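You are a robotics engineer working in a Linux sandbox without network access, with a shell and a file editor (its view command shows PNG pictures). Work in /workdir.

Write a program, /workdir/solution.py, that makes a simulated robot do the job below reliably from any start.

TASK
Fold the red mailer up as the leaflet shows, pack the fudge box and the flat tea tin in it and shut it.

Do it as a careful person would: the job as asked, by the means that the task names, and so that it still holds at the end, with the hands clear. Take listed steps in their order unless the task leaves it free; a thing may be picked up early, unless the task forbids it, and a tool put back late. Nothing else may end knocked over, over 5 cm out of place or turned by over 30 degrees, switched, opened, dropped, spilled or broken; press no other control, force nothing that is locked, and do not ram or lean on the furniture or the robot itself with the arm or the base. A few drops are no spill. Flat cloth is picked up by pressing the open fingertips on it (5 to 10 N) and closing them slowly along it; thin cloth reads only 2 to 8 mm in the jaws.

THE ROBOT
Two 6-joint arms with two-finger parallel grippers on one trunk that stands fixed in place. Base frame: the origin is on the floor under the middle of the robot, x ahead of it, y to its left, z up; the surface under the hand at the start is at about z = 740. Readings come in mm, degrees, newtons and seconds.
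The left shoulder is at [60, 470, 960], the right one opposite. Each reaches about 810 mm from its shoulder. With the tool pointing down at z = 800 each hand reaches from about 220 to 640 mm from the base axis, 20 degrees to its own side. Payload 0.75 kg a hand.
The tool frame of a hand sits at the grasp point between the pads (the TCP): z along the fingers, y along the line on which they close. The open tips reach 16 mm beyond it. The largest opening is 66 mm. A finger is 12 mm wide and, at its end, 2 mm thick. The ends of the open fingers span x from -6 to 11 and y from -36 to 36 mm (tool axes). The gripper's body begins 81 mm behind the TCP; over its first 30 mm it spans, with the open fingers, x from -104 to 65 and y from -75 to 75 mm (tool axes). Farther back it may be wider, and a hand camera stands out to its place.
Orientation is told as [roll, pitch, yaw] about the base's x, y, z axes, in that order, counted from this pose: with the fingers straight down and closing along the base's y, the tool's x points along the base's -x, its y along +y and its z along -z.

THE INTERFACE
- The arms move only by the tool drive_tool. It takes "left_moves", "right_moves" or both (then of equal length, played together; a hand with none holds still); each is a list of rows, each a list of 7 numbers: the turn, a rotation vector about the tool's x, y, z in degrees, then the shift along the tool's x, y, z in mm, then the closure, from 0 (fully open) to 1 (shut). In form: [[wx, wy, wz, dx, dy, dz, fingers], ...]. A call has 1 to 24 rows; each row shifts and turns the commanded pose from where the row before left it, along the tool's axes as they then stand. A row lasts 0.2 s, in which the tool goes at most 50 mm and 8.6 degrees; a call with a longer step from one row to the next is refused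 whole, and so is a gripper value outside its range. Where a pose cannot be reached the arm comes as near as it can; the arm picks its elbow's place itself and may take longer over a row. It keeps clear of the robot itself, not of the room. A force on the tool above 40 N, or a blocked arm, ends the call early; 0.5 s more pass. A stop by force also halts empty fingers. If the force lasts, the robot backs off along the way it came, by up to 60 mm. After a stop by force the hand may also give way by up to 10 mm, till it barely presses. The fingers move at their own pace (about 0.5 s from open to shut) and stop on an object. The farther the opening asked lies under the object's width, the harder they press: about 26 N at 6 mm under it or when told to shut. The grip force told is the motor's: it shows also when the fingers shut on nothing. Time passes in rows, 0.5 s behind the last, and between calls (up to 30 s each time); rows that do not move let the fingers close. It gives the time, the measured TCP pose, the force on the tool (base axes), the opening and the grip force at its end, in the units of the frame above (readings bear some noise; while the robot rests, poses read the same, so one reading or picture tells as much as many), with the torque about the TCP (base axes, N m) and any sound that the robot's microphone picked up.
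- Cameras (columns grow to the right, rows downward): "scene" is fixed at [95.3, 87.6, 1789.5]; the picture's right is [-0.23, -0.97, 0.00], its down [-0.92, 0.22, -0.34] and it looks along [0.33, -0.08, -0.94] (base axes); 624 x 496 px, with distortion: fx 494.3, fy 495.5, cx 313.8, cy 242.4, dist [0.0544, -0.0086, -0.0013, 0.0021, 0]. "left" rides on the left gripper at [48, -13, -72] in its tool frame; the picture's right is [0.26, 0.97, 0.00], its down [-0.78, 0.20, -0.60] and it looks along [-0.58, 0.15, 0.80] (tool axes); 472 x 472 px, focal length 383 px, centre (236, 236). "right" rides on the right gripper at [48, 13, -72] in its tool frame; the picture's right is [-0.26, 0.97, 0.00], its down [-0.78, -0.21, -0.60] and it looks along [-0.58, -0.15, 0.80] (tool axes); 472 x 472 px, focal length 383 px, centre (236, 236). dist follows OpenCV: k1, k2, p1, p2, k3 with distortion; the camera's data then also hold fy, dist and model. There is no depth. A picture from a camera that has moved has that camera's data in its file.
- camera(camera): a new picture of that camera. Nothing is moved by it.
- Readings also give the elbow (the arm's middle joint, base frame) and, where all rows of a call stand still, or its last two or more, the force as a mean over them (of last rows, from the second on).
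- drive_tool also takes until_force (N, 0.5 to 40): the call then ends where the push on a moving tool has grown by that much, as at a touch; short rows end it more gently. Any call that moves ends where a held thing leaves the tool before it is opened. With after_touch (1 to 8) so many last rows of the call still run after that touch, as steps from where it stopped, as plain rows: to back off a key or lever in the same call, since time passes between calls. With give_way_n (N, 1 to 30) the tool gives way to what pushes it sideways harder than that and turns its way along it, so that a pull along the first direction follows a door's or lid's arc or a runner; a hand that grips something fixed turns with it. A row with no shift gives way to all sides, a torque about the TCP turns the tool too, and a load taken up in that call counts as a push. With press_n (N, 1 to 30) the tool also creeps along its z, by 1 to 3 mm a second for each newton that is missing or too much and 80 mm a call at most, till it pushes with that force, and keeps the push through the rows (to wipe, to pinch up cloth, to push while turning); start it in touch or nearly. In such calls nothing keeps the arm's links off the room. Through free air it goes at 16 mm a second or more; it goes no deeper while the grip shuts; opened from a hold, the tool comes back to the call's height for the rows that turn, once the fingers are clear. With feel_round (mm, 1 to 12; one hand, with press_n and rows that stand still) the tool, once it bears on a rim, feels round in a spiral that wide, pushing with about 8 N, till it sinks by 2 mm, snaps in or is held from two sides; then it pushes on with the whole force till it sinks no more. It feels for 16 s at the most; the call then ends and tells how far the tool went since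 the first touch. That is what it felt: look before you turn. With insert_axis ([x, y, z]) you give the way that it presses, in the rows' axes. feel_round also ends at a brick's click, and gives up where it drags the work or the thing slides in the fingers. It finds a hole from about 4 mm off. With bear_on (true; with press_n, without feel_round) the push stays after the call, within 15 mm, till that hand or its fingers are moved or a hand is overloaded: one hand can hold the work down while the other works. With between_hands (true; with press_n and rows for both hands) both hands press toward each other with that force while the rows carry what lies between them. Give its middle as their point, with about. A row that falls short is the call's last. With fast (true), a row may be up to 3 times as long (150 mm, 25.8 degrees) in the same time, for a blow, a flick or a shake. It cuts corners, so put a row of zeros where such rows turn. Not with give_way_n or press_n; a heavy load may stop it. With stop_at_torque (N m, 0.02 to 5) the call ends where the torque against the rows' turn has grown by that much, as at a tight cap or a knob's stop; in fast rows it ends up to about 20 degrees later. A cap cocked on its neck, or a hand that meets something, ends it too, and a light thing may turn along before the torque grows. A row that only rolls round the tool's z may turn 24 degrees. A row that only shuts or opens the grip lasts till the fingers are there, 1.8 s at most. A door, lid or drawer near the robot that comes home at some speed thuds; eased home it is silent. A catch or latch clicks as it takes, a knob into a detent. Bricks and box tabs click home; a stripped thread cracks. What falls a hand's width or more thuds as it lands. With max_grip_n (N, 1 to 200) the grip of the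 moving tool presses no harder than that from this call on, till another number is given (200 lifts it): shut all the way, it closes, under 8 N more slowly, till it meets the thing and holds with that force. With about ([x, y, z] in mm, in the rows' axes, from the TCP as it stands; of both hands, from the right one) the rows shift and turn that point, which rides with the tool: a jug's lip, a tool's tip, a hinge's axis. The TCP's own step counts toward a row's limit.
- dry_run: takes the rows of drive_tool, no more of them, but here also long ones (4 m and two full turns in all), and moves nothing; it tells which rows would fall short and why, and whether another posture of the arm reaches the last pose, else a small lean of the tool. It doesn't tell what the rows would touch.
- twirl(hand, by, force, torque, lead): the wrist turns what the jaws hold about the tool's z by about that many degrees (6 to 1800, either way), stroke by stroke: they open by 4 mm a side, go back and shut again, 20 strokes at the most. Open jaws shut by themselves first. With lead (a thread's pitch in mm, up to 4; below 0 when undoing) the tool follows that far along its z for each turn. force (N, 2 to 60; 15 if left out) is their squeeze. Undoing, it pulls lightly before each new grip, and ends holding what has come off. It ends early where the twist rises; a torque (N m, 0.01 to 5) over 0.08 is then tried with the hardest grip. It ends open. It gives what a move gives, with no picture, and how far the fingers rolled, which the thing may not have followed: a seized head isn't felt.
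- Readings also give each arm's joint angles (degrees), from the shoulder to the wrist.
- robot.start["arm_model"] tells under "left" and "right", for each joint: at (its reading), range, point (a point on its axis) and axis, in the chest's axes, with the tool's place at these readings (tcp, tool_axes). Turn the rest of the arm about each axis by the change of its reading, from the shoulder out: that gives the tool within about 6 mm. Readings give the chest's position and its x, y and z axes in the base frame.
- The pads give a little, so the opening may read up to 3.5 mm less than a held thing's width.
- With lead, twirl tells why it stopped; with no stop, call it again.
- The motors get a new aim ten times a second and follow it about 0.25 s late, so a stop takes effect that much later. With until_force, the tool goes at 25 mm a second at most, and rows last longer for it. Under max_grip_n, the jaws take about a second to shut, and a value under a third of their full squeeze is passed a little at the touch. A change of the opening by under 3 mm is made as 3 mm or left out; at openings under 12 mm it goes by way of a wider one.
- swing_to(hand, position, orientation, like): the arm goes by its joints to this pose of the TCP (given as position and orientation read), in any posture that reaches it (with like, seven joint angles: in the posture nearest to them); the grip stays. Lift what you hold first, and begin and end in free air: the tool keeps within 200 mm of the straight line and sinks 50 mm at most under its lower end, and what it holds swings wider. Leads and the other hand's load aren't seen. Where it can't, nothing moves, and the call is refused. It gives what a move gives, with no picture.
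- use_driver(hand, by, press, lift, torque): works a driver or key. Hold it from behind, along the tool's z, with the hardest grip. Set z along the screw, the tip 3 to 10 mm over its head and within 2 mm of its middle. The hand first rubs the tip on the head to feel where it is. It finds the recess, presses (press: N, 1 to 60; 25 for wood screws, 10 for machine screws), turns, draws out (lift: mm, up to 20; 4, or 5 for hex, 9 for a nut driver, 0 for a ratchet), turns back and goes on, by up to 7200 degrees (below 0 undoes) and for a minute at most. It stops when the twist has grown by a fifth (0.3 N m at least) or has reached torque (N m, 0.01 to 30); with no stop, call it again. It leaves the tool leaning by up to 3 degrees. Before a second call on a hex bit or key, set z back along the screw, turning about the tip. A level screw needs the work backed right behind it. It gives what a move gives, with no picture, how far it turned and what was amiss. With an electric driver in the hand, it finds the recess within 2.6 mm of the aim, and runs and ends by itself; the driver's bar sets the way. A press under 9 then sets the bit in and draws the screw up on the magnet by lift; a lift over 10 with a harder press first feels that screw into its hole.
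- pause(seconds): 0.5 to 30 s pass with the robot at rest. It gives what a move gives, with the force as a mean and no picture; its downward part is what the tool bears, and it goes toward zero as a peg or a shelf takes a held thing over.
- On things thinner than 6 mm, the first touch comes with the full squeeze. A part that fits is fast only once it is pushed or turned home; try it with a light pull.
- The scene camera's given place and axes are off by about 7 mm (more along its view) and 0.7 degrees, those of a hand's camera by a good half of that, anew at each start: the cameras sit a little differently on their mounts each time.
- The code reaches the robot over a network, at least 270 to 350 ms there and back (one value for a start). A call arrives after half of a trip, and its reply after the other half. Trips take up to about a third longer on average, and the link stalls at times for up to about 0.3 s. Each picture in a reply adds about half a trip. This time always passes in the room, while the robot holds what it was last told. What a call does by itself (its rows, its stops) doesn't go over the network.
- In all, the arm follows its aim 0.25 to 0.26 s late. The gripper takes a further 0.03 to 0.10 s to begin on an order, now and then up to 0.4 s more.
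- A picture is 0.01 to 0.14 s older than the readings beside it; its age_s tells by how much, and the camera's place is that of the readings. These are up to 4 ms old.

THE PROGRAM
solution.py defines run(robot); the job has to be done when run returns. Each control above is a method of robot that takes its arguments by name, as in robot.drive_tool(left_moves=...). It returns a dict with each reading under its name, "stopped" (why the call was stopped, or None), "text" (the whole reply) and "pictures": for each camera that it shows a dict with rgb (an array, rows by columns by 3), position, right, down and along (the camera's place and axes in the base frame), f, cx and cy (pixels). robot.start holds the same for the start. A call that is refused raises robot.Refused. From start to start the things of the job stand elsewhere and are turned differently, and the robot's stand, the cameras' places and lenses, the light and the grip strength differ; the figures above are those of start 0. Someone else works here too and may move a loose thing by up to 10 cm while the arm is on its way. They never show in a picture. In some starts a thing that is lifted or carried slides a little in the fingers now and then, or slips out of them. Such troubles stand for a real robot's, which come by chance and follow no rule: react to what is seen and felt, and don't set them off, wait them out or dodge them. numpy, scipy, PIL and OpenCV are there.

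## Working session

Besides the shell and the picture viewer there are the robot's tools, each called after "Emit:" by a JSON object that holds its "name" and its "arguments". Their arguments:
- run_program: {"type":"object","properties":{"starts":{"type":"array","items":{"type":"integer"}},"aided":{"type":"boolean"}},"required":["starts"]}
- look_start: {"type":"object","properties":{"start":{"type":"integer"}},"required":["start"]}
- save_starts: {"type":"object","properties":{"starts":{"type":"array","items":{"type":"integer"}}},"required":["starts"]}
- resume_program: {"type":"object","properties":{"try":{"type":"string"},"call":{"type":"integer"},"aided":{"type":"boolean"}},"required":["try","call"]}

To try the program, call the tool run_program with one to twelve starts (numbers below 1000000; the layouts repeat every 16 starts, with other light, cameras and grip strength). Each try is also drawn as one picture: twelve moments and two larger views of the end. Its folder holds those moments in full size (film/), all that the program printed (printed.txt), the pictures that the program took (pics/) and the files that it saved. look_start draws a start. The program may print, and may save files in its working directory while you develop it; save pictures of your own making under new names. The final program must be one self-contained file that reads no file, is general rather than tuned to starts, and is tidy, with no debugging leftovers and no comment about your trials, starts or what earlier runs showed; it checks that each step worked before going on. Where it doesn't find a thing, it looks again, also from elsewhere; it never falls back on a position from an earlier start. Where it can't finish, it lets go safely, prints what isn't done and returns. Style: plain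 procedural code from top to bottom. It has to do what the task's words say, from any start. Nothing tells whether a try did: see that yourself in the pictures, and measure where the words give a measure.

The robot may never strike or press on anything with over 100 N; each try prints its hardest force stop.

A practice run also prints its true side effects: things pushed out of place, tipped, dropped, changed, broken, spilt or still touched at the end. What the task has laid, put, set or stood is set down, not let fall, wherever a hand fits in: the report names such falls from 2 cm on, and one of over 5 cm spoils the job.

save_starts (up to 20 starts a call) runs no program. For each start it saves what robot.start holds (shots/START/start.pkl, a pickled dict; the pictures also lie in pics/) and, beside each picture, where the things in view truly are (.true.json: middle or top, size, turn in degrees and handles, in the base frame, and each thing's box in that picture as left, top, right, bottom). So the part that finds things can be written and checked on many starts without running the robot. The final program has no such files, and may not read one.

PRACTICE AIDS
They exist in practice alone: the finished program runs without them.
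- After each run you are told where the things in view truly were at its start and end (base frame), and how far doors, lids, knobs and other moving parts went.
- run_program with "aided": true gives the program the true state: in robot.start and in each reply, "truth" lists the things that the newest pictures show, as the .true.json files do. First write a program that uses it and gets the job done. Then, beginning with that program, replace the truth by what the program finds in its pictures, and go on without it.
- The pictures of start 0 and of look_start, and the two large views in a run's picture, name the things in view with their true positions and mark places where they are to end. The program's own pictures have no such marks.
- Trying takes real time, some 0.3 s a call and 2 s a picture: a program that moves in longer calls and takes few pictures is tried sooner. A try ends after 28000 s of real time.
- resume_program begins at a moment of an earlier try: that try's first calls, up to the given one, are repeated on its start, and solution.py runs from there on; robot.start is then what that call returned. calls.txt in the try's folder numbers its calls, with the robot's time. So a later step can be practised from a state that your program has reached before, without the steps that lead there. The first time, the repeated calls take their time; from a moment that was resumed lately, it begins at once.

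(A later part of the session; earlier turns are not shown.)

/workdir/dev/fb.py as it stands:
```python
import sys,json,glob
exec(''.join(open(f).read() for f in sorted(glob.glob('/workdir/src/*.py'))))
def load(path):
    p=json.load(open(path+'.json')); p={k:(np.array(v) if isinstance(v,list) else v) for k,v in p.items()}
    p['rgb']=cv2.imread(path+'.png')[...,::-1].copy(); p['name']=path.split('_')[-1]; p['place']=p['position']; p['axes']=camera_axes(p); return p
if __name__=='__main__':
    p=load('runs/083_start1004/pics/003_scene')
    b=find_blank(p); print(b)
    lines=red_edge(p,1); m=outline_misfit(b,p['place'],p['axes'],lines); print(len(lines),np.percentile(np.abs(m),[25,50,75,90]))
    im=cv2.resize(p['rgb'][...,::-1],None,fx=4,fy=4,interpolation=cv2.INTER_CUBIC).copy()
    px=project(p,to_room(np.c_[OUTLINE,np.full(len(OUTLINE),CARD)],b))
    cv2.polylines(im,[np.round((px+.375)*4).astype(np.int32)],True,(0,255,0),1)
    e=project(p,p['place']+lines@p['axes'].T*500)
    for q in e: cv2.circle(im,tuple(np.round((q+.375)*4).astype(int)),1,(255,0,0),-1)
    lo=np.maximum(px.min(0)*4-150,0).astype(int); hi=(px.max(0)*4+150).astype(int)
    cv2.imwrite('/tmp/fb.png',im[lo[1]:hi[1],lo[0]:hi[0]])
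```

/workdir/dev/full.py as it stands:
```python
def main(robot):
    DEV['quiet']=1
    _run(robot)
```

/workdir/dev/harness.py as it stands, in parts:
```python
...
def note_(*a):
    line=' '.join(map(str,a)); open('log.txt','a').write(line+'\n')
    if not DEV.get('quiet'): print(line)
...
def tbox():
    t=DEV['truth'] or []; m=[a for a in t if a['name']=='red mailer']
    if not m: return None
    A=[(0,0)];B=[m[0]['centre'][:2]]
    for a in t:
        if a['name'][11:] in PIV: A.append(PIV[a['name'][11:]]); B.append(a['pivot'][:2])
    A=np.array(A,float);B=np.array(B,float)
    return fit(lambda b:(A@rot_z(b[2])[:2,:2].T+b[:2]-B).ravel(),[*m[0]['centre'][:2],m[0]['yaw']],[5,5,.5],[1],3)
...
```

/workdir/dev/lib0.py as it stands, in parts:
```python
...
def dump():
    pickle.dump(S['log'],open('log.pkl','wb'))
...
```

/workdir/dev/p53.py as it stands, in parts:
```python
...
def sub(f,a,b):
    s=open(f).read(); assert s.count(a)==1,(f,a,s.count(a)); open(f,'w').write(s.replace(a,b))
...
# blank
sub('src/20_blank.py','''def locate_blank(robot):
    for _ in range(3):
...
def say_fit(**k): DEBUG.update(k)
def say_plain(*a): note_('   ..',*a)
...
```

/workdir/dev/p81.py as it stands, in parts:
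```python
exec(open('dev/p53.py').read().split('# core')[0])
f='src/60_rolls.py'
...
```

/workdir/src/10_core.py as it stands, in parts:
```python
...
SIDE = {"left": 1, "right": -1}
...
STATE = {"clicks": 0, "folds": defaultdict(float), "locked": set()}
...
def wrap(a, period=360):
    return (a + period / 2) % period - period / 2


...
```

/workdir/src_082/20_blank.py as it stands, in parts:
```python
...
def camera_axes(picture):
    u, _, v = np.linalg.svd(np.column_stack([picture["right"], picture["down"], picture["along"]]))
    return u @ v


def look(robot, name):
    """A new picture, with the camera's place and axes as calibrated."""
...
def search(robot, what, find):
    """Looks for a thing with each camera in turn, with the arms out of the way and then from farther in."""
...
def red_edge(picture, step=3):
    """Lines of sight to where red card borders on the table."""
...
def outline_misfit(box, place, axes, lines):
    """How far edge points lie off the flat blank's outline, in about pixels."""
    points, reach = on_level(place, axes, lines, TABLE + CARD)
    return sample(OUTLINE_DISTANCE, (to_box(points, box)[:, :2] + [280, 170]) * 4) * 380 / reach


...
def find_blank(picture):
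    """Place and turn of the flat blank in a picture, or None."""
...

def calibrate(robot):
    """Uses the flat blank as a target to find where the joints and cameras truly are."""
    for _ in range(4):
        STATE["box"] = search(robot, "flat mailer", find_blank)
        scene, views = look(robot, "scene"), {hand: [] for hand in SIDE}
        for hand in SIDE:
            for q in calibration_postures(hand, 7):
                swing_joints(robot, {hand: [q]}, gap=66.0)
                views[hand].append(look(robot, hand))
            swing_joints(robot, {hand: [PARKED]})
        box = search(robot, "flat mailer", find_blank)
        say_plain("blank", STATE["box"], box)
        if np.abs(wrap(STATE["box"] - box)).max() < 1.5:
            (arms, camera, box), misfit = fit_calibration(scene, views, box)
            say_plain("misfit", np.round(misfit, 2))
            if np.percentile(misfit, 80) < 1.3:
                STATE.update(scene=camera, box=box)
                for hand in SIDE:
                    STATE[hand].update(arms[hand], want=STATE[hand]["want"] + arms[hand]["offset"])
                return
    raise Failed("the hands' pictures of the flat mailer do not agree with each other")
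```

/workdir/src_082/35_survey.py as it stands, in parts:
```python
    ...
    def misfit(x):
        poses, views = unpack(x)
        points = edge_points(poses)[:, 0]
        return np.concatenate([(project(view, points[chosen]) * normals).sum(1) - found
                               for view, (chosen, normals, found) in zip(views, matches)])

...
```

View /tmp/m.png

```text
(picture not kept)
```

```bash
cd /workdir && cat src/65_items.py src/70_pack.py; grep -n "scene\|search(" src/4*.py src/5*.py src/60*.py src/80*.py
```

```text
# ---------------------------------------------------------------- finding the items

SIZES = {"fudge box": (100, 52, 17), "flat tea tin": (90, 54, 17)}
BOTTOMS = {"fudge box": CARD, "flat tea tin": CARD + 17}  # how high each lies in the mailer
WOOD, RED = (175, 135, 85), (95, 28, 24)


def shades(rgb):
    """Colours in a form to which the light only adds."""
    red, green, blue = np.moveaxis(np.log(np.float32(rgb) + 15), -1, 0)
    return np.stack([2 * (red - green), 3 * (blue - green), green], -1)


def item_look(name, u, v, ground):
    """The shades of an item's top, and of the ground around it, at places along and across it."""
    def within(length, width, middle=0):
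        return (np.abs(u) < length / 2) & (np.abs(v - middle) < width / 2)

    rgb = np.full((*u.shape, 3), ground)
    if name == "fudge box":
        layers = [(within(100, 52), (210, 190, 155)), (within(93, 45), (125, 92, 62)), (within(89, 41), (210, 190, 155)),
                  (within(78, 7, 7) | within(44, 5, -11), (172, 146, 114))]
    else:
        layers = [(within(90, 54), (55, 120, 58)), (np.hypot(u / 36.5, v / 20) < 1, (205, 200, 178))]
    for area, colour in layers:
        rgb[area] = colour
    return shades(rgb)


def detail(image, weight, cell):
    """An image without the slow changes that light and shadow make."""
    def blur(a):
        return cv2.blur(np.float32(a), (int(30 / cell) | 1,) * 2, borderType=cv2.BORDER_CONSTANT)

    return np.float32((image - blur(image * weight[..., None]) / (blur(weight)[..., None] + 1e-6)) * weight[..., None])


def match_item(picture, name, middle, reach, top, ground=WOOD, margin=8):
    """How like an item, with its top level at the height `top`, the best place within `reach` of `middle` is; and that place."""
    image, free = shades(picture["rgb"]), np.ones(picture["rgb"].shape[:2], np.float32)
    if picture["name"] in SIDE:
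        free[STATE[picture["name"]]["fingers"]] = 0

    def seen(points):
        pixels = project(picture, np.insert(points, 2, top, axis=-1)).astype(np.float32)
        return [cv2.remap(each, pixels[..., 0], pixels[..., 1], cv2.INTER_LINEAR) for each in (image, free)]

    def grid(x, y, cell):
        return np.stack(np.meshgrid(np.arange(-x, x + 1, cell), np.arange(-y, y + 1, cell)), -1)

    def likeness(place):
        there, weight = seen(places @ rot_z(place[2])[:2, :2].T + place[:2])
        a, b = detail(there, weight, 1.0), detail(wanted, weight, 1.0)
        return (a * b).sum() / np.sqrt((a * a).sum() * (b * b).sum() + 1e-9) * min(1, 2 * weight.mean())

    points = grid(reach[0] + 58, reach[1] + 58, 2.0) + middle[:2]
    view, found = detail(*seen(points), 2.0), []
    for yaw in range(0, 360, 8):
        u, v = np.moveaxis(grid(58, 58, 1.0) @ rot_z(yaw)[:2, :2], -1, 0)
        template = gaussian_filter(item_look(name, u, v, ground), (1, 1, 0))[::2, ::2]
        template = detail(template, np.ones(template.shape[:2]), 2.0)
        _, score, _, (column, row) = cv2.minMaxLoc(cv2.matchTemplate(view, template, cv2.TM_CCOEFF_NORMED))
        found.append((score, *points[row + 29, column + 29], yaw))
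    places = grid(SIZES[name][0] // 2 + margin, SIZES[name][1] // 2 + margin, 1.0)
    wanted = gaussian_filter(item_look(name, places[..., 0], places[..., 1], ground), (1, 1, 0))
    starts = [np.add(place[1:], [0, 0, half]) for place in sorted(found)[-3:] for half in (0, 180)]
    best = min((minimize(lambda place: -likeness(place), start, method="Nelder-Mead",
                         options=dict(initial_simplex=start + 3 * np.eye(4, 3), xatol=0.2, fatol=1)) for start in starts),
               key=lambda result: result.fun)
    return -best.fun, best.x


def find_item(picture, name, middle=(400, 0), reach=(260, 620), least=0.56):
    """The place and turn of an item on the table, or None."""
    likeness, place = match_item(picture, name, middle, reach, TABLE + SIZES[name][2])
    return place if likeness > least else None


def is_packed(robot, name):
    """Whether an item is seen to lie uppermost in the mailer, between its walls."""
    for camera in ("scene", *SIDE):
        picture = look(robot, camera)
        found = {each: match_item(picture, each, STATE["box"], (50, 50), TABLE + BOTTOMS[each] + SIZES[each][2], RED, 3)
                 for each in SIZES}
        likeness, place = found[name]
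        if likeness > 0.64 and likeness == max(each[0] for each in found.values()):
            half = np.abs(rot_z(place[2] - STATE["box"][2])[:2, :2]) @ SIZES[name][:2] / 2
            return np.all(np.abs(to_box([*place[:2], TABLE])[:2]) + half < [83, 54])
    return False


# ---------------------------------------------------------------- packing

GRIP_HEIGHT = 6.0
ASIDE = 385.0


def item_grip(hand, place, bottom=0.0, gap=None, slant=0.0):
    """The jaws across the width of an item that lies at (x, y, turn) in the room; the tool leans along its length."""
    axes = rot_z(place[2]) @ rot_x(slant) @ rot_z(-STATE["box"][2]) @ leaning(hand, 12, 0, 180)
    point = [*place[:2], TABLE + bottom + GRIP_HEIGHT] + rot_z(place[2]) @ own(hand, [4, 0, 0])
    return station(point, axes, gap=gap)


def ease(hand, goal):
    """How far, in mm or degrees, a hand at a station stays from the robot's platform and the ends of its joints."""
    p = goal["point"] - goal["axes"] @ goal["at"]
    q, corners = inverse(hand, p, goal["axes"]), p + HAND_CORNERS @ goal["axes"].T
    if q is None:
        return -np.inf
    return min(np.maximum(corners[:, 0] - 180, corners[:, 2] - 833).min(), (q - LIMITS[:, 0]).min(), (LIMITS[:, 1] - q).min())


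def best_grip(hand, place):
    """Of the ways to take an item, one that is easy and needs little turning on the way to the mailer."""
    grips = [(item_grip(hand, place + [0, 0, half], gap=66.0, slant=slant),
              abs(slant) / 2 + abs(wrap(place[2] + half - TRAY_PLACE[2])) / 40) for half in (0, 180) for slant in (0, 12, -12)]
    return max(grips, key=lambda grip: min(ease(hand, grip[0]), 12) - grip[1])[0]


def holds(hand, name):
    return STATE[hand]["gap"] == 0 and abs(opening(hand) - SIZES[name][1] + 1) < 3.5


def locate_item(robot, name):
    return search(robot, name, lambda picture: find_item(picture, name))


def look_closer(robot, hand, name, place, within):
    """The place of an item as the hand's camera sees it, if that is near where the hand went for it."""
    seen = find_item(look(robot, hand), name, place, (40, 40), 0.48)
    if seen is None or np.linalg.norm(seen[:2] - place[:2]) > within or abs(wrap(seen[2] - place[2], 180)) > within:
        raise Failed(f"the {name} is no longer where it was")
    return seen


def pick(robot, hand, name, place):
    """Looks at an item from close by, takes it and gives the station of the grip."""
    grip = best_grip(hand, place)
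    travel(robot, hand, shifted(dict(grip, point=grip["point"] + 55 * grip["axes"][:, 0]), 120 * UP))
    place = look_closer(robot, hand, name, place, 25)
    grip = best_grip(hand, place)
    move(robot, {hand: [shifted(grip, 70 * UP), shifted(grip, 30 * UP)]}, step=15, swing=8)
    say("above", hand)
    look_closer(robot, hand, name, place, 12)
    aim = dict(grip, point=grip["point"] - 0.8 * lag(hand) * [1, 1, 0])
    move(robot, {hand: [shifted(aim, 15 * UP), aim]}, step=5)
    say("around", hand)
    if lag(hand)[2] > 6:
        raise Failed(f"a finger has come down on the {name}")
    squeeze(robot, hand, 0.0)
    say(f"grip {opening(hand)}", hand)
    if not holds(hand, name):
        raise Failed(f"the {hand} hand has missed the {name}")
    return dict(grip, gap=0.0)


def set_down(robot, hand, goal):
    move(robot, {hand: [shifted(goal, 8 * UP), dict(goal, push=-2 * UP)]}, step=10, carrying=True)
    squeeze(robot, hand, 66.0)
    move(robot, {hand: [shifted(goal, gap=66.0), shifted(goal, 70 * UP, gap=66.0)]}, step=12, rest=0)


def in_the_way(name, place):
    return abs(place[1]) - np.abs([sin(place[2]), cos(place[2])]) @ SIZES[name][:2] / 2 < 285


def move_aside(robot, name):
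    """Takes an item out to the side, just over the table, if it lies where the hands will work."""
    place = locate_item(robot, name)
    if not in_the_way(name, place):
        return True
    hand = "left" if place[1] > 0 else "right"
    grip = pick(robot, hand, name, place)
    point = np.array([np.clip(grip["point"][0], 330, 440), SIDE[hand] * ASIDE, grip["point"][2]])
    swing = heading(point - shoulder(hand)) - heading(grip["point"] - shoulder(hand))
    move(robot, {hand: [shifted(grip, 8 * UP)]}, rest=0, carrying=True)
    set_down(robot, hand, dict(grip, point=point, axes=rot_z(swing) @ grip["axes"]))
    say("aside", hand)
    return not in_the_way(name, locate_item(robot, name))


def hold_tray(robot, hand):
    """Presses on a side wall's top, with the edge of the fingertips aslant so that it cannot wedge in a crease."""
    hold_down(robot, hand, [88, 0, 61.5], (40, -4, 220), [-2, 0, -12], [70, -25, 60])
    say("hold", hand)
    check_hold(robot, hand)


def put_in(robot, hand, name):
    """Comes in over the front wall and sets the item down.

    The hand's body presses the lid back; it leans away until it is below the tuck flap's crease, where it would catch."""
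    bottom = BOTTOMS[name]
    goal = shifted(item_grip(hand, STATE["box"], bottom), [0, 1.5, 0])
    front = shifted(goal, [0, -45, 84 - bottom])
    move(robot, {hand: [shifted(front, own(hand, [170, 0, 6])), front]}, step=20, swing=8, carrying=True)
    say("front", hand)
    STATE["folds"]["lid"] = -30.0
    leant = dict(goal, axes=turn(along_box([7, 0, 0])) @ goal["axes"])
    move(robot, {hand: [shifted(leant, [0, y, z - bottom]) for y, z in ((-25, 73), (-4, 71))]}, step=8, carrying=True)
    say("over", hand)
    move(robot, {hand: [shifted(leant, [0, -3, 38 - bottom]), shifted(goal, 9 * UP)]}, step=7, swing=3, carrying=True)
    say("low", hand)
    move(robot, {hand: [dict(goal, push=-3 * UP)]}, step=3, carrying=True)
    say("down", hand)
    low_enough = lag(hand)[2] < 13
    if low_enough:
        squeeze(robot, hand, SIZES[name][1] + 6)
        say("open", hand)
    move(robot, {hand: [shifted(goal), shifted(goal, [0, 0, 68 - bottom]), front]}, step=8, rest=0)
    STATE["folds"]["lid"] = -4.0
    if not low_enough:
        raise Failed(f"the {name} does not go down into the mailer")


def pack(robot, name):
    place_tray(robot)
    if is_packed(robot, name):
        return True
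    place = locate_item(robot, name)
    if np.all(np.abs(to_box([*place[:2], TABLE])[:2]) < [120, 85]):
        raise Failed(f"the {name} lies askew in the mailer or against it")
    hand = "left" if place[1] > 0 else "right"
    hold_tray(robot, OTHER[hand])
    grip = pick(robot, hand, name, place)
    move(robot, {hand: [shifted(grip, 90 * UP)]}, step=12, rest=0, carrying=True)
    put_in(robot, hand, name)
    lift_off(robot, [OTHER[hand]])
    watch(robot, SIDE)
    return is_packed(robot, name)
```

```bash
cd /workdir && cat > /tmp/a.py <<'E'
exec(open('dev/fb.py').read().split("if __name__")[0])
import pickle,time
np.set_printoptions(precision=1,suppress=True)
for s in (2091,2083,2003,2011,2095,2060,2063,2034,2037,2128,2076,2061):
    st=pickle.load(open(f'shots/{s}/start.pkl','rb')); p=dict(st['pictures']['scene'],name='scene'); p['place']=np.array(p['position']); p['axes']=camera_axes(p)
    t=json.load(open(f'shots/{s}/pics/000_scene.true.json')); t=t if isinstance(t,list) else list(t.values())[0]
    m=[a for a in t if a['name']=='red mailer'][0]; t0=time.time()
    b=find_blank(p); t0=time.time()-t0
    if b is None: print(s,None); continue
    lines=red_edge(p,2); e=np.abs(outline_misfit(b,p['place'],p['axes'],lines))
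    print(s,wrap(b-[*m['centre'][:2],m['yaw']]),len(lines),(e<3).sum(),(e<6).sum(),(e<12).sum(),np.median(e[e<12]).round(2),round(t0,1))
E
python3 /tmp/a.py
```

```text
Traceback (most recent call last):
  File "/tmp/a.py", line 7, in <module>
    m=[a for a in t if a['name']=='red mailer'][0]; t0=time.time()
                  ^
TypeError: 'float' object is not iterable
```

```bash
cd /workdir && head -c 300 shots/2091/pics/000_scene.true.json; echo; sed -i "s/list(t.values())\[0\]/[v for v in t.values() if isinstance(v,list)][0]/" /tmp/a.py; python3 /tmp/a.py
```

```text
{"time_s": 0.0, "things": [{"name": "red mailer", "centre": [398.0, 80.0, 741.0], "size": [176.0, 103.0, 3.0], "yaw": -146.0, "tilt": 0, "foot_top_z": [740.0, 743.0], "box": [215, 270, 313, 312]}, {"name": "fudge box", "centre": [460.0, 338.0, 748.0], "size": [100.0, 52.0, 17.0], "yaw": 59.0, "tilt"
2091 [18.2 12.1 -0.8] 454 267 267 267 0.8 0.4
2083 [-6.3 10.   0.4] 656 351 351 351 1.21 0.4
2003 [-3.3 -1.3  1.1] 627 316 316 316 0.38 0.4
2011 [ 5.9 -7.1 -0.3] 635 322 322 322 0.81 0.4
2095 [25.6 11.1  0.4] 337 207 207 207 0.2 0.4
2060 [ -0.9 -10.5   0.2] 603 280 294 294 0.97 0.4
2063 [-35.4  25.3   0.5] 317 167 167 167 0.59 0.4
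2034 [ 4.6 -3.   0.1] 470 273 273 273 0.26 0.4
2037 [ 6.9 13.2 -0.5] 572 262 267 275 0.17 0.4
2128 [ -9.9 -21.2  -0.7] 520 237 252 261 0.29 0.4
2076 [-19.7  -6.8   0.1] 457 236 240 263 0.27 0.4
2061 [-7.5 16.7 -0.4] 538 315 315 388 0.21 0.4
```

```bash
cd /workdir && cat > dev/p84.py <<'E'
exec(open('dev/p53.py').read().split('# core')[0])
f='20_blank'
sub(f,'''def calibrate(robot):
''','''def without_arms(pictures):
    """One picture made of the brightest parts of several from a fixed camera, with the dark arms elsewhere in each."""
    stack = np.array([picture["rgb"] for picture in pictures])
    brightest = gaussian_filter(stack[..., 0].astype(np.float32), (0, 2, 2)).argmax(0)
    return dict(pictures[0], rgb=np.take_along_axis(stack, brightest[None, ..., None], 0)[0])


def calibrate(robot):
''')
sub(f,'''        scene, views = look(robot, "scene"), {hand: [] for hand in SIDE}
''','''        scenes, views = [look(robot, "scene")], {hand: [] for hand in SIDE}
''')
sub(f,'''                views[hand].append(look(robot, hand))
''','''                views[hand].append(look(robot, hand))
                scenes.append(look(robot, "scene"))
''')
sub(f,'''        box = search(robot, "flat mailer", find_blank)
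        say_plain("blank", STATE["box"], box)
        if np.abs(wrap(STATE["box"] - box)).max() < 1.5:
''','''        unmoved = np.abs(wrap(STATE["box"] - search(robot, "flat mailer", find_blank))).max() < 1.5
        scene = without_arms(scenes)
        box = find_blank(scene)
        say_plain("blank", STATE["box"], box, unmoved)
        say_fit(calibration=(scenes, views, box))
        if unmoved and box is not None:
''')
sub(f,'''if np.percentile(misfit, 80) < 1.3:''','''if max(misfit[0], np.percentile(misfit, 80)) < 1.3:''')
E
sed -n 1,12p dev/p53.py; python3 dev/p84.py; grep -n "def calibrate" -A32 src/20_blank.py
```

```text
import re
def sub(f,a,b):
    s=open(f).read(); assert s.count(a)==1,(f,a,s.count(a)); open(f,'w').write(s.replace(a,b))
def cut(f,name):
    s=open(f).read(); m=re.search(r'^def '+name+r'\(.*?(?=^def |^[A-Z_]+ = |^# |\Z)',s,re.S|re.M); open(f,'w').write(s[:m.start()]+s[m.end():])
# core
cut('src/10_core.py','settle')
sub('src/10_core.py','''    STATE[hand].update(want=q, way=np.zeros(6), trim=np.zeros(6), push=np.zeros(3))
    p, axes = aim_for(hand)
    angles = Rotation.from_matrix(axes @ TOOL_DOWN).as_euler("xyz", degrees=True)
    STATE["reply"] = robot.swing_to(hand=hand, position=p.tolist(), orientation=angles.tolist(),
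                                    like=np.insert(q, 2, 0).tolist())
260:def calibrate(robot):
261-    """Uses the flat blank as a target to find where the joints and cameras truly are."""
262-    for _ in range(4):
263-        STATE["box"] = search(robot, "flat mailer", find_blank)
264-        scene, views = look(robot, "scene"), {hand: [] for hand in SIDE}
265-        for hand in SIDE:
266-            for q in calibration_postures(hand, 7):
267-                swing_joints(robot, {hand: [q]}, gap=66.0)
268-                views[hand].append(look(robot, hand))
269-            swing_joints(robot, {hand: [PARKED]})
270-        box = search(robot, "flat mailer", find_blank)
271-        say_plain("blank", STATE["box"], box)
272-        if np.abs(wrap(STATE["box"] - box)).max() < 1.5:
273-            (arms, camera, box), misfit = fit_calibration(scene, views, box)
274-            say_plain("misfit", np.round(misfit, 2))
275-            if np.percentile(misfit, 80) < 1.3:
276-                STATE.update(scene=camera, box=box)
277-                for hand in SIDE:
278-                    STATE[hand].update(arms[hand], want=STATE[hand]["want"] + arms[hand]["offset"])
279-                return
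280-    raise Failed("the hands' pictures of the flat mailer do not agree with each other")Traceback (most recent call last):
  File "/workdir/dev/p84.py", line 3, in <module>
    sub(f,'''def calibrate(robot):
    ~~~^^^^^^^^^^^^^^^^^^^^^^^^^^^
    ''','''def without_arms(pictures):
    ^^^^^^^^^^^^^^^^^^^^^^^^^^^^^^^^^^
    ...<6 lines>...
    def calibrate(robot):
    ^^^^^^^^^^^^^^^^^^^^^
    ''')
    ^^^^
  File "<string>", line 3, in sub
FileNotFoundError: [Errno 2] No such file or directory: '20_blank'
```

```bash
cd /workdir && sed -i "s#f='20_blank'#f='src/20_blank.py'#; /say_fit(calibration/d" dev/p84.py && python3 dev/p84.py && cat >> dev/harness.py <<'E'
_fit_calibration=fit_calibration
def fit_calibration(scene,views,box):
    import copy
    cv2.imwrite('composite.png',scene['rgb'][...,::-1])
    strip=lambda p:{k:v for k,v in p.items() if k!='truth'}
    pickle.dump((strip(scene),{h:[strip(p) for p in v] for h,v in views.items()},box,copy.deepcopy(STATE)),open('calib.pkl','wb'))
    r=_fit_calibration(scene,views,box); note_('   .. fitted',r[0][2],'true',tbox(),'offsets',*[r[0][0][h]['offset'] for h in SIDE]); return r
E
dev/b.sh dev/full.py; cat dev/sum.sh
```

```text
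built
#!/bin/bash
# summary of a batch
for d in runs/$1_start*; do echo "$d: $(grep -c 'DONE' $d/log.txt) done; $(tail -1 $d/printed.txt | cut -c1-150)"; grep -E "AGAIN|!!|resync" $d/log.txt | grep -v "held thing" | cut -c1-150; done
```

Emit:
{"name": "run_program", "arguments": {"starts": [1004,2091,2083,2003,2011,2095,2060,2063,2034,1007,1006,1002], "aided": true}}

```text
start 1004: the program ran to its end; ended at 1648 s after 582 calls; force stops 0; side effects: none; picture: runs/091_start1004/film.png
truly, at the start (base frame, mm): red mailer middle [372.0, -49.0, 741.0], turned -102.0 degrees; red mailer inside top [376.0, -50.0, 743.0], turned -102.0 degrees; flat tea tin middle [360.0, -397.0, 748.0], turned 118.0 degrees; red mailer left inner wall middle [411.0, 128.0, 741.0], turned to -0.0 degrees (shut 90.0, open 0.0); red mailer left wall top middle [404.0, 97.0, 741.0], turned to -0.0 degrees (shut 90.0, open 0.0); red mailer left outer wall middle [397.0, 66.0, 741.0], turned to -0.0 degrees (shut 90.0, open 0.0); red mailer left front ear middle [318.0, 72.0, 741.0], turned to -0.0 degrees (shut 90.0, open 0.0); red mailer left back ear middle [472.0, 39.0, 741.0], turned to 0.0 degrees (shut 90.0, open 0.0); red mailer front wall middle [294.0, -32.0, 741.0], turned to 0.0 degrees (shut 90.0, open 0.0); red mailer right outer wall middle [348.0, -164.0, 741.0], turned to -0.0 degrees (shut 90.0, open 0.0); red mailer right wall top middle [341.0, -196.0, 741.0], turned to -0.0 degrees (shut 90.0, open 0.0); red mailer left lid wing middle [549.0, 13.0, 741.0], turned to 0.0 degrees (shut 90.0, open 0.0); red mailer right front ear middle [272.0, -138.0, 741.0], turned to -0.0 degrees (shut 90.0, open 0.0); red mailer right inner wall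 middle [334.0, -226.0, 741.0], turned to -0.0 degrees (shut 90.0, open 0.0); red mailer back wall middle [451.0, -66.0, 741.0], turned to -0.0 degrees (shut 90.0, open 0.0); red mailer right back ear middle [427.0, -171.0, 741.0], turned to 0.0 degrees (shut 90.0, open 0.0)
truly, at the end (base frame, mm): red mailer left wall top middle [386.0, 87.0, 800.0], turned to 88.3 degrees (shut 90.0, open 0.0); red mailer right wall top middle [386.0, -83.0, 799.0], turned to 93.1 degrees (shut 90.0, open 0.0); red mailer left outer wall middle [386.0, 91.0, 771.0], turned to 89.5 degrees (shut 90.0, open 0.0); red mailer right outer wall middle [386.0, -87.0, 771.0], turned to 89.5 degrees (shut 90.0, open 0.0); red mailer left lid wing middle [387.0, 79.0, 776.0], turned to 88.9 degrees (shut 90.0, open 0.0); red mailer left inner wall middle [386.0, 83.0, 772.0], turned to 91.0 degrees (shut 90.0, open 0.0); red mailer right lid wing middle [387.0, -75.0, 776.0], turned to 90.3 degrees (shut 90.0, open 0.0); red mailer right inner wall middle [386.0, -79.0, 771.0], turned to 86.2 degrees (shut 90.0, open 0.0); red mailer lid middle [386.0, 2.0, 797.0], turned to 91.4 degrees (shut 90.0, open 0.0); red mailer front wall middle [334.0, 2.0, 770.0], turned to 89.3 degrees (shut 90.0, open 0.0); red mailer tuck flap middle [337.0, 2.0, 770.0], turned to 88.2 degrees (shut 90.0, open 0.0); red mailer back wall middle [437.0, 2.0, 771.0], turned to 91.2 degrees (shut 90.0, open 0.0)
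truly, parts that move: red mailer left inner wall turns from 90 (shut) to 0 (open) degrees: -0 at the start, -0 to 110.4 on the way, 91 at the end; red mailer left wall top turns from 90 (shut) to 0 (open) degrees: -0 at the start, -3.6 to 90.3 on the way, 88.3 at the end; red mailer left outer wall turns from 90 (shut) to 0 (open) degrees: -0 at the start, -3.7 to 90.5 on the way, 89.5 at the end; red mailer left front ear turns from 90 (shut) to 0 (open) degrees: -0 at the start, -27 to 166 on the way, 89.4 at the end; red mailer left back ear turns from 90 (shut) to 0 (open) degrees: 0 at the start, -23.6 to 162.2 on the way, 89.4 at the end; red mailer front wall turns from 90 (shut) to 0 (open) degrees: 0 at the start, 0 to 146.2 on the way, 89.3 at the end; red mailer right outer wall turns from 90 (shut) to 0 (open) degrees: -0 at the start, -0.1 to 90.5 on the way, 89.5 at the end; red mailer right wall top turns from 90 (shut) to 0 (open) degrees: -0 at the start, -0 to 95.9 on the way, 93.1 at the end
The mailer is folded, packed and shut.

start 2091: the program ran to its end; ended at 1712 s after 636 calls; force stops 0; side effects: none; picture: runs/091_start2091/film.png
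truly, at the start (base frame, mm): red mailer middle [398.0, 80.0, 741.0], turned -146.0 degrees; fudge box middle [460.0, 338.0, 748.0], turned 59.0 degrees; red mailer inside top [400.0, 76.0, 743.0], turned -146.0 degrees; flat tea tin middle [528.0, -287.0, 748.0], turned -57.0 degrees; red mailer right lid wing middle [407.0, -108.0, 741.0], turned to 0.0 degrees (shut 90.0, open 0.0); red mailer right back ear middle [354.0, -46.0, 741.0], turned to 0.0 degrees (shut 90.0, open 0.0); red mailer lid middle [488.0, -52.0, 741.0], turned to -0.0 degrees (shut 90.0, open 0.0); red mailer tuck flap middle [530.0, -115.0, 741.0], turned to -0.0 degrees (shut 90.0, open 0.0); red mailer back wall middle [443.0, 13.0, 741.0], turned to -0.0 degrees (shut 90.0, open 0.0); red mailer right outer wall middle [301.0, 14.0, 741.0], turned to -0.0 degrees (shut 90.0, open 0.0); red mailer right wall top middle [274.0, -4.0, 741.0], turned to -0.0 degrees (shut 90.0, open 0.0); red mailer right inner wall middle [248.0, -22.0, 741.0], turned to 0.0 degrees (shut 90.0, open 0.0); red mailer front wall middle [353.0, 146.0, 741.0], turned to 0.0 degrees (shut 90.0, open 0.0); red mailer left front ear middle [443.0, 205.0, 741.0], turned to -0.0 degrees (shut 90.0, open 0.0); red mailer left lid wing middle [569.0, 2.0, 741.0], turned to 0.0 degrees (shut 90.0, open 0.0); red mailer left outer wall middle [495.0, 146.0, 741.0], turned to -0.0 degrees (shut 90.0, open 0.0)
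truly, at the end (base frame, mm): red mailer left wall top middle [389.0, 87.0, 799.0], turned to 93.7 degrees (shut 90.0, open 0.0); red mailer right wall top middle [394.0, -83.0, 799.0], turned to 93.4 degrees (shut 90.0, open 0.0); red mailer left outer wall middle [389.0, 91.0, 771.0], turned to 89.5 degrees (shut 90.0, open 0.0); red mailer left lid wing middle [390.0, 80.0, 776.0], turned to 88.9 degrees (shut 90.0, open 0.0); red mailer left inner wall middle [389.0, 84.0, 771.0], turned to 85.6 degrees (shut 90.0, open 0.0); red mailer right outer wall middle [394.0, -86.0, 771.0], turned to 89.5 degrees (shut 90.0, open 0.0); red mailer right lid wing middle [395.0, -75.0, 776.0], turned to 89.4 degrees (shut 90.0, open 0.0); red mailer right inner wall middle [394.0, -79.0, 771.0], turned to 85.9 degrees (shut 90.0, open 0.0); red mailer lid middle [392.0, 2.0, 797.0], turned to 91.4 degrees (shut 90.0, open 0.0); red mailer front wall middle [340.0, 1.0, 770.0], turned to 89.3 degrees (shut 90.0, open 0.0); red mailer tuck flap middle [343.0, 1.0, 770.0], turned to 88.1 degrees (shut 90.0, open 0.0); red mailer back wall middle [442.0, 4.0, 771.0], turned to 91.2 degrees (shut 90.0, open 0.0)
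truly, parts that move: red mailer right lid wing turns from 90 (shut) to 0 (open) degrees: 0 at the start, -1 to 164.4 on the way, 89.4 at the end; red mailer right back ear turns from 90 (shut) to 0 (open) degrees: 0 at the start, -32 to 161.5 on the way, 89.4 at the end; red mailer lid turns from 90 (shut) to 0 (open) degrees: -0 at the start, -27.4 to 91.5 on the way, 91.4 at the end; red mailer tuck flap turns from 90 (shut) to 0 (open) degrees: -0 at the start, -0 to 130.1 on the way, 88.1 at the end; red mailer back wall turns from 90 (shut) to 0 (open) degrees: -0 at the start, -0.2 to 145.3 on the way, 91.2 at the end; red mailer right outer wall turns from 90 (shut) to 0 (open) degrees: -0 at the start, -0.3 to 91.2 on the way, 89.5 at the end; red mailer right wall top turns from 90 (shut) to 0 (open) degrees: -0 at the start, -0.9 to 95.4 on the way, 93.4 at the end; red mailer right inner wall turns from 90 (shut) to 0 (open) degrees: 0 at the start, 0 to 109.3 on the way, 85.9 at the end
Not yet done: packing the fudge box, since the fudge box is not to be seen.
The mailer is folded, packed and shut.

start 2083: the program ran to its end; ended at 765 s after 259 calls; force stops 0; side effects: none; picture: runs/091_start2083/film.png
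truly, at the start (base frame, mm): red mailer middle [381.0, 89.0, 741.0], turned -154.0 degrees; fudge box middle [421.0, 300.0, 748.0], turned -4.0 degrees; red mailer inside top [383.0, 85.0, 743.0], turned -154.0 degrees; flat tea tin middle [393.0, -224.0, 748.0], turned 11.0 degrees; red mailer right lid wing middle [364.0, -98.0, 741.0], turned to 0.0 degrees (shut 90.0, open 0.0); red mailer right back ear middle [320.0, -30.0, 741.0], turned to 0.0 degrees (shut 90.0, open 0.0); red mailer lid middle [452.0, -54.0, 741.0], turned to -0.0 degrees (shut 90.0, open 0.0); red mailer back wall middle [417.0, 16.0, 741.0], turned to -0.0 degrees (shut 90.0, open 0.0); red mailer right outer wall middle [276.0, 37.0, 741.0], turned to -0.0 degrees (shut 90.0, open 0.0); red mailer right wall top middle [247.0, 22.0, 741.0], turned to -0.0 degrees (shut 90.0, open 0.0); red mailer tuck flap middle [485.0, -122.0, 741.0], turned to -0.0 degrees (shut 90.0, open 0.0); red mailer right inner wall middle [218.0, 8.0, 741.0], turned to -0.0 degrees (shut 90.0, open 0.0); red mailer left lid wing middle [540.0, -11.0, 741.0], turned to 0.0 degrees (shut 90.0, open 0.0); red mailer right front ear middle [250.0, 112.0, 741.0], turned to -0.0 degrees (shut 90.0, open 0.0); red mailer left front ear middle [442.0, 207.0, 741.0], turned to -0.0 degrees (shut 90.0, open 0.0); red mailer left back ear middle [512.0, 65.0, 741.0], turned to 0.0 degrees (shut 90.0, open 0.0)
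truly, at the end (base frame, mm): red mailer middle [381.0, 89.0, 741.0], turned -154.0 degrees; fudge box middle [417.0, 386.0, 748.0], turned 7.0 degrees; red mailer inside top [383.0, 85.0, 743.0], turned -154.0 degrees; flat tea tin middle [386.0, -387.0, 748.0], turned -10.0 degrees; red mailer left front ear middle [442.0, 207.0, 741.0], turned to -0.0 degrees (shut 90.0, open 0.0); red mailer front wall middle [346.0, 161.0, 741.0], turned to 0.0 degrees (shut 90.0, open 0.0); red mailer right lid wing middle [364.0, -98.0, 741.0], turned to 0.0 degrees (shut 90.0, open 0.0); red mailer left outer wall middle [486.0, 141.0, 741.0], turned to -0.0 degrees (shut 90.0, open 0.0); red mailer left wall top middle [515.0, 155.0, 741.0], turned to -0.0 degrees (shut 90.0, open 0.0); red mailer right front ear middle [250.0, 112.0, 741.0], turned to -0.0 degrees (shut 90.0, open 0.0); red mailer tuck flap middle [485.0, -122.0, 741.0], turned to -0.0 degrees (shut 90.0, open 0.0); red mailer left inner wall middle [544.0, 169.0, 741.0], turned to -0.0 degrees (shut 90.0, open 0.0); red mailer lid middle [452.0, -54.0, 741.0], turned to -0.0 degrees (shut 90.0, open 0.0); red mailer right back ear middle [320.0, -30.0, 741.0], turned to 0.0 degrees (shut 90.0, open 0.0); red mailer right outer wall middle [276.0, 37.0, 741.0], turned to -0.0 degrees (shut 90.0, open 0.0); red mailer left back ear middle [512.0, 65.0, 741.0], turned to 0.0 degrees (shut 90.0, open 0.0)
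truly, parts that move: red mailer right lid wing turns from 90 (shut) to 0 (open) degrees: 0 at the start, 0 to 0 on the way, 0 at the end; red mailer right back ear turns from 90 (shut) to 0 (open) degrees: 0 at the start, 0 to 0 on the way, 0 at the end; red mailer lid turns from 90 (shut) to 0 (open) degrees: -0 at the start, -0 to -0 on the way, -0 at the end; red mailer back wall turns from 90 (shut) to 0 (open) degrees: -0 at the start, -0 to -0 on the way, -0 at the end; red mailer right outer wall turns from 90 (shut) to 0 (open) degrees: -0 at the start, -0 to -0 on the way, -0 at the end; red mailer right wall top turns from 90 (shut) to 0 (open) degrees: -0 at the start, -0 to -0 on the way, -0 at the end; red mailer tuck flap turns from 90 (shut) to 0 (open) degrees: -0 at the start, -0 to -0 on the way, -0 at the end; red mailer right inner wall turns from 90 (shut) to 0 (open) degrees: -0 at the start, -0 to -0 on the way, -0 at the end
Not yet done: clearing room round the mailer, since the flat tea tin is not to be seen.
Not yet done: clearing room round the mailer, since the flat tea tin is not to be seen.
Not yet done: clearing room round the mailer, since the flat tea tin is not to be seen.
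Not yet done: clearing room round the mailer, since the flat tea tin is not to be seen.
Not yet done: clearing room round the mailer, since the flat tea tin is not to be seen.
Giving up: clearing room round the mailer has not worked. Not done: clearing room round the mailer; standing the front wall up; standing the back wall up; folding the right ears in; folding the left ears in; clearing room round the mailer; rolling the right side wall in; rolling the left side wall in; packing the fudge box; packing the flat tea tin; folding the lid's right flaps; folding the lid's left flaps; shutting the lid.

start 2003: the program ran to its end; ended at 1747 s after 636 calls; force stops 0; side effects: none; picture: runs/091_start2003/film.png
truly, at the start (base frame, mm): red mailer middle [381.0, 89.0, 741.0], turned -154.0 degrees; fudge box middle [421.0, 300.0, 748.0], turned -4.0 degrees; red mailer inside top [383.0, 85.0, 743.0], turned -154.0 degrees; flat tea tin middle [393.0, -224.0, 748.0], turned 11.0 degrees; red mailer left front ear middle [442.0, 207.0, 741.0], turned to -0.0 degrees (shut 90.0, open 0.0); red mailer right lid wing middle [364.0, -98.0, 741.0], turned to 0.0 degrees (shut 90.0, open 0.0); red mailer right back ear middle [320.0, -30.0, 741.0], turned to 0.0 degrees (shut 90.0, open 0.0); red mailer front wall middle [345.0, 161.0, 741.0], turned to 0.0 degrees (shut 90.0, open 0.0); red mailer left wall top middle [515.0, 155.0, 741.0], turned to -0.0 degrees (shut 90.0, open 0.0); red mailer left outer wall middle [486.0, 141.0, 741.0], turned to -0.0 degrees (shut 90.0, open 0.0); red mailer left inner wall middle [544.0, 169.0, 741.0], turned to -0.0 degrees (shut 90.0, open 0.0); red mailer lid middle [452.0, -54.0, 741.0], turned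 to -0.0 degrees (shut 90.0, open 0.0); red mailer back wall middle [417.0, 16.0, 741.0], turned to -0.0 degrees (shut 90.0, open 0.0); red mailer tuck flap middle [485.0, -122.0, 741.0], turned to -0.0 degrees (shut 90.0, open 0.0); red mailer right outer wall middle [276.0, 37.0, 741.0], turned to -0.0 degrees (shut 90.0, open 0.0); red mailer right wall top middle [247.0, 22.0, 741.0], turned to -0.0 degrees (shut 90.0, open 0.0)
truly, at the end (base frame, mm): red mailer right wall top middle [380.0, -89.0, 799.0], turned to 93.5 degrees (shut 90.0, open 0.0); red mailer left wall top middle [378.0, 82.0, 799.0], turned to 93.0 degrees (shut 90.0, open 0.0); red mailer right outer wall middle [380.0, -92.0, 771.0], turned to 89.5 degrees (shut 90.0, open 0.0); red mailer left outer wall middle [378.0, 85.0, 771.0], turned to 89.5 degrees (shut 90.0, open 0.0); red mailer right lid wing middle [381.0, -81.0, 776.0], turned to 88.9 degrees (shut 90.0, open 0.0); red mailer right inner wall middle [380.0, -85.0, 771.0], turned to 85.8 degrees (shut 90.0, open 0.0); red mailer left lid wing middle [379.0, 74.0, 776.0], turned to 88.9 degrees (shut 90.0, open 0.0); red mailer left inner wall middle [378.0, 78.0, 771.0], turned to 86.3 degrees (shut 90.0, open 0.0); red mailer lid middle [380.0, -4.0, 797.0], turned to 91.3 degrees (shut 90.0, open 0.0); red mailer front wall middle [327.0, -4.0, 770.0], turned to 89.2 degrees (shut 90.0, open 0.0); red mailer tuck flap middle [330.0, -4.0, 769.0], turned to 88.2 degrees (shut 90.0, open 0.0); red mailer back wall middle [430.0, -3.0, 771.0], turned to 91.2 degrees (shut 90.0, open 0.0)
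truly, parts that move: red mailer left front ear turns from 90 (shut) to 0 (open) degrees: -0 at the start, -26.7 to 166.6 on the way, 89.4 at the end; red mailer right lid wing turns from 90 (shut) to 0 (open) degrees: 0 at the start, -0.2 to 162.5 on the way, 88.9 at the end; red mailer right back ear turns from 90 (shut) to 0 (open) degrees: 0 at the start, -30.8 to 161.8 on the way, 89.4 at the end; red mailer front wall turns from 90 (shut) to 0 (open) degrees: 0 at the start, 0 to 146.1 on the way, 89.2 at the end; red mailer left wall top turns from 90 (shut) to 0 (open) degrees: -0 at the start, -3.9 to 98.3 on the way, 93 at the end; red mailer left outer wall turns from 90 (shut) to 0 (open) degrees: -0 at the start, -3.6 to 90.5 on the way, 89.5 at the end; red mailer left inner wall turns from 90 (shut) to 0 (open) degrees: -0 at the start, -0 to 109.7 on the way, 86.3 at the end; red mailer lid turns from 90 (shut) to 0 (open) degrees: -0 at the start, -21.8 to 91.4 on the way, 91.3 at the end
The mailer is folded, packed and shut.

start 2011: the program ran to its end; ended at 521 s after 282 calls; force stops 0; side effects: none; picture: runs/091_start2011/film.png
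truly, at the start (base frame, mm): red mailer middle [398.0, 80.0, 741.0], turned -146.0 degrees; fudge box middle [460.0, 338.0, 748.0], turned 59.0 degrees; red mailer inside top [400.0, 76.0, 743.0], turned -146.0 degrees; flat tea tin middle [528.0, -288.0, 748.0], turned -57.0 degrees; red mailer right back ear middle [354.0, -46.0, 741.0], turned to 0.0 degrees (shut 90.0, open 0.0); red mailer right lid wing middle [406.0, -108.0, 741.0], turned to 0.0 degrees (shut 90.0, open 0.0); red mailer left front ear middle [443.0, 205.0, 741.0], turned to -0.0 degrees (shut 90.0, open 0.0); red mailer right wall top middle [274.0, -5.0, 741.0], turned to -0.0 degrees (shut 90.0, open 0.0); red mailer right inner wall middle [248.0, -22.0, 741.0], turned to 0.0 degrees (shut 90.0, open 0.0); red mailer right outer wall middle [301.0, 14.0, 741.0], turned to -0.0 degrees (shut 90.0, open 0.0); red mailer left inner wall middle [548.0, 181.0, 741.0], turned to -0.0 degrees (shut 90.0, open 0.0); red mailer left wall top middle [522.0, 164.0, 741.0], turned to -0.0 degrees (shut 90.0, open 0.0); red mailer left outer wall middle [495.0, 145.0, 741.0], turned to -0.0 degrees (shut 90.0, open 0.0); red mailer lid middle [488.0, -53.0, 741.0], turned to -0.0 degrees (shut 90.0, open 0.0); red mailer back wall middle [443.0, 13.0, 741.0], turned to -0.0 degrees (shut 90.0, open 0.0); red mailer front wall middle [353.0, 146.0, 741.0], turned to 0.0 degrees (shut 90.0, open 0.0)
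truly, at the end (base frame, mm): red mailer middle [398.0, 80.0, 741.0], turned -146.0 degrees; fudge box middle [460.0, 338.0, 748.0], turned 59.0 degrees; red mailer inside top [400.0, 76.0, 743.0], turned -146.0 degrees; flat tea tin middle [528.0, -288.0, 748.0], turned -57.0 degrees; red mailer left front ear middle [443.0, 205.0, 741.0], turned to -0.0 degrees (shut 90.0, open 0.0); red mailer front wall middle [353.0, 146.0, 741.0], turned to 0.0 degrees (shut 90.0, open 0.0); red mailer right lid wing middle [406.0, -108.0, 741.0], turned to 0.0 degrees (shut 90.0, open 0.0); red mailer left outer wall middle [495.0, 145.0, 741.0], turned to -0.0 degrees (shut 90.0, open 0.0); red mailer left wall top middle [522.0, 164.0, 741.0], turned to -0.0 degrees (shut 90.0, open 0.0); red mailer left inner wall middle [548.0, 181.0, 741.0], turned to -0.0 degrees (shut 90.0, open 0.0); red mailer right front ear middle [265.0, 85.0, 741.0], turned to -0.0 degrees (shut 90.0, open 0.0); red mailer tuck flap middle [530.0, -115.0, 741.0], turned to -0.0 degrees (shut 90.0, open 0.0); red mailer right back ear middle [354.0, -46.0, 741.0], turned to 0.0 degrees (shut 90.0, open 0.0); red mailer lid middle [488.0, -53.0, 741.0], turned to -0.0 degrees (shut 90.0, open 0.0); red mailer left back ear middle [531.0, 74.0, 741.0], turned to 0.0 degrees (shut 90.0, open 0.0); red mailer right outer wall middle [301.0, 14.0, 741.0], turned to -0.0 degrees (shut 90.0, open 0.0)
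truly, parts that move: red mailer right back ear turns from 90 (shut) to 0 (open) degrees: 0 at the start, 0 to 0 on the way, 0 at the end; red mailer right lid wing turns from 90 (shut) to 0 (open) degrees: 0 at the start, 0 to 0 on the way, 0 at the end; red mailer left front ear turns from 90 (shut) to 0 (open) degrees: -0 at the start, -0 to -0 on the way, -0 at the end; red mailer right wall top turns from 90 (shut) to 0 (open) degrees: -0 at the start, -0 to -0 on the way, -0 at the end; red mailer right inner wall turns from 90 (shut) to 0 (open) degrees: 0 at the start, 0 to 0 on the way, 0 at the end; red mailer right outer wall turns from 90 (shut) to 0 (open) degrees: -0 at the start, -0 to -0 on the way, -0 at the end; red mailer left inner wall turns from 90 (shut) to 0 (open) degrees: -0 at the start, -0 to -0 on the way, -0 at the end; red mailer left wall top turns from 90 (shut) to 0 (open) degrees: -0 at the start, -0 to -0 on the way, -0 at the end
Giving up: the hands' pictures of the flat mailer do not agree with each other. Not done: clearing room round the mailer; standing the front wall up; standing the back wall up; folding the right ears in; folding the left ears in; clearing room round the mailer; rolling the right side wall in; rolling the left side wall in; packing the fudge box; packing the flat tea tin; folding the lid's right flaps; folding the lid's left flaps; shutting the lid.

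start 2095: the program ran to its end; ended at 1737 s after 627 calls; force stops 0; side effects: none; picture: runs/091_start2095/film.png
truly, at the start (base frame, mm): red mailer middle [369.0, -40.0, 741.0], turned -163.0 degrees; fudge box middle [386.0, 332.0, 748.0], turned -158.0 degrees; red mailer inside top [370.0, -44.0, 743.0], turned -163.0 degrees; flat tea tin middle [349.0, -436.0, 748.0], turned -16.0 degrees; red mailer front wall middle [345.0, 37.0, 741.0], turned to 0.0 degrees (shut 90.0, open 0.0); red mailer left front ear middle [448.0, 67.0, 741.0], turned to -0.0 degrees (shut 90.0, open 0.0); red mailer right lid wing middle [322.0, -221.0, 741.0], turned to 0.0 degrees (shut 90.0, open 0.0); red mailer right front ear middle [243.0, 4.0, 741.0], turned to -0.0 degrees (shut 90.0, open 0.0); red mailer lid middle [416.0, -192.0, 741.0], turned to -0.0 degrees (shut 90.0, open 0.0); red mailer tuck flap middle [438.0, -264.0, 741.0], turned to -0.0 degrees (shut 90.0, open 0.0); red mailer right back ear middle [289.0, -147.0, 741.0], turned to 0.0 degrees (shut 90.0, open 0.0); red mailer back wall middle [392.0, -117.0, 741.0], turned to -0.0 degrees (shut 90.0, open 0.0); red mailer left outer wall middle [481.0, -5.0, 741.0], turned to -0.0 degrees (shut 90.0, open 0.0); red mailer right outer wall middle [256.0, -74.0, 741.0], turned to -0.0 degrees (shut 90.0, open 0.0); red mailer left wall top middle [512.0, 4.0, 741.0], turned to -0.0 degrees (shut 90.0, open 0.0); red mailer left lid wing middle [509.0, -164.0, 741.0], turned to 0.0 degrees (shut 90.0, open 0.0)
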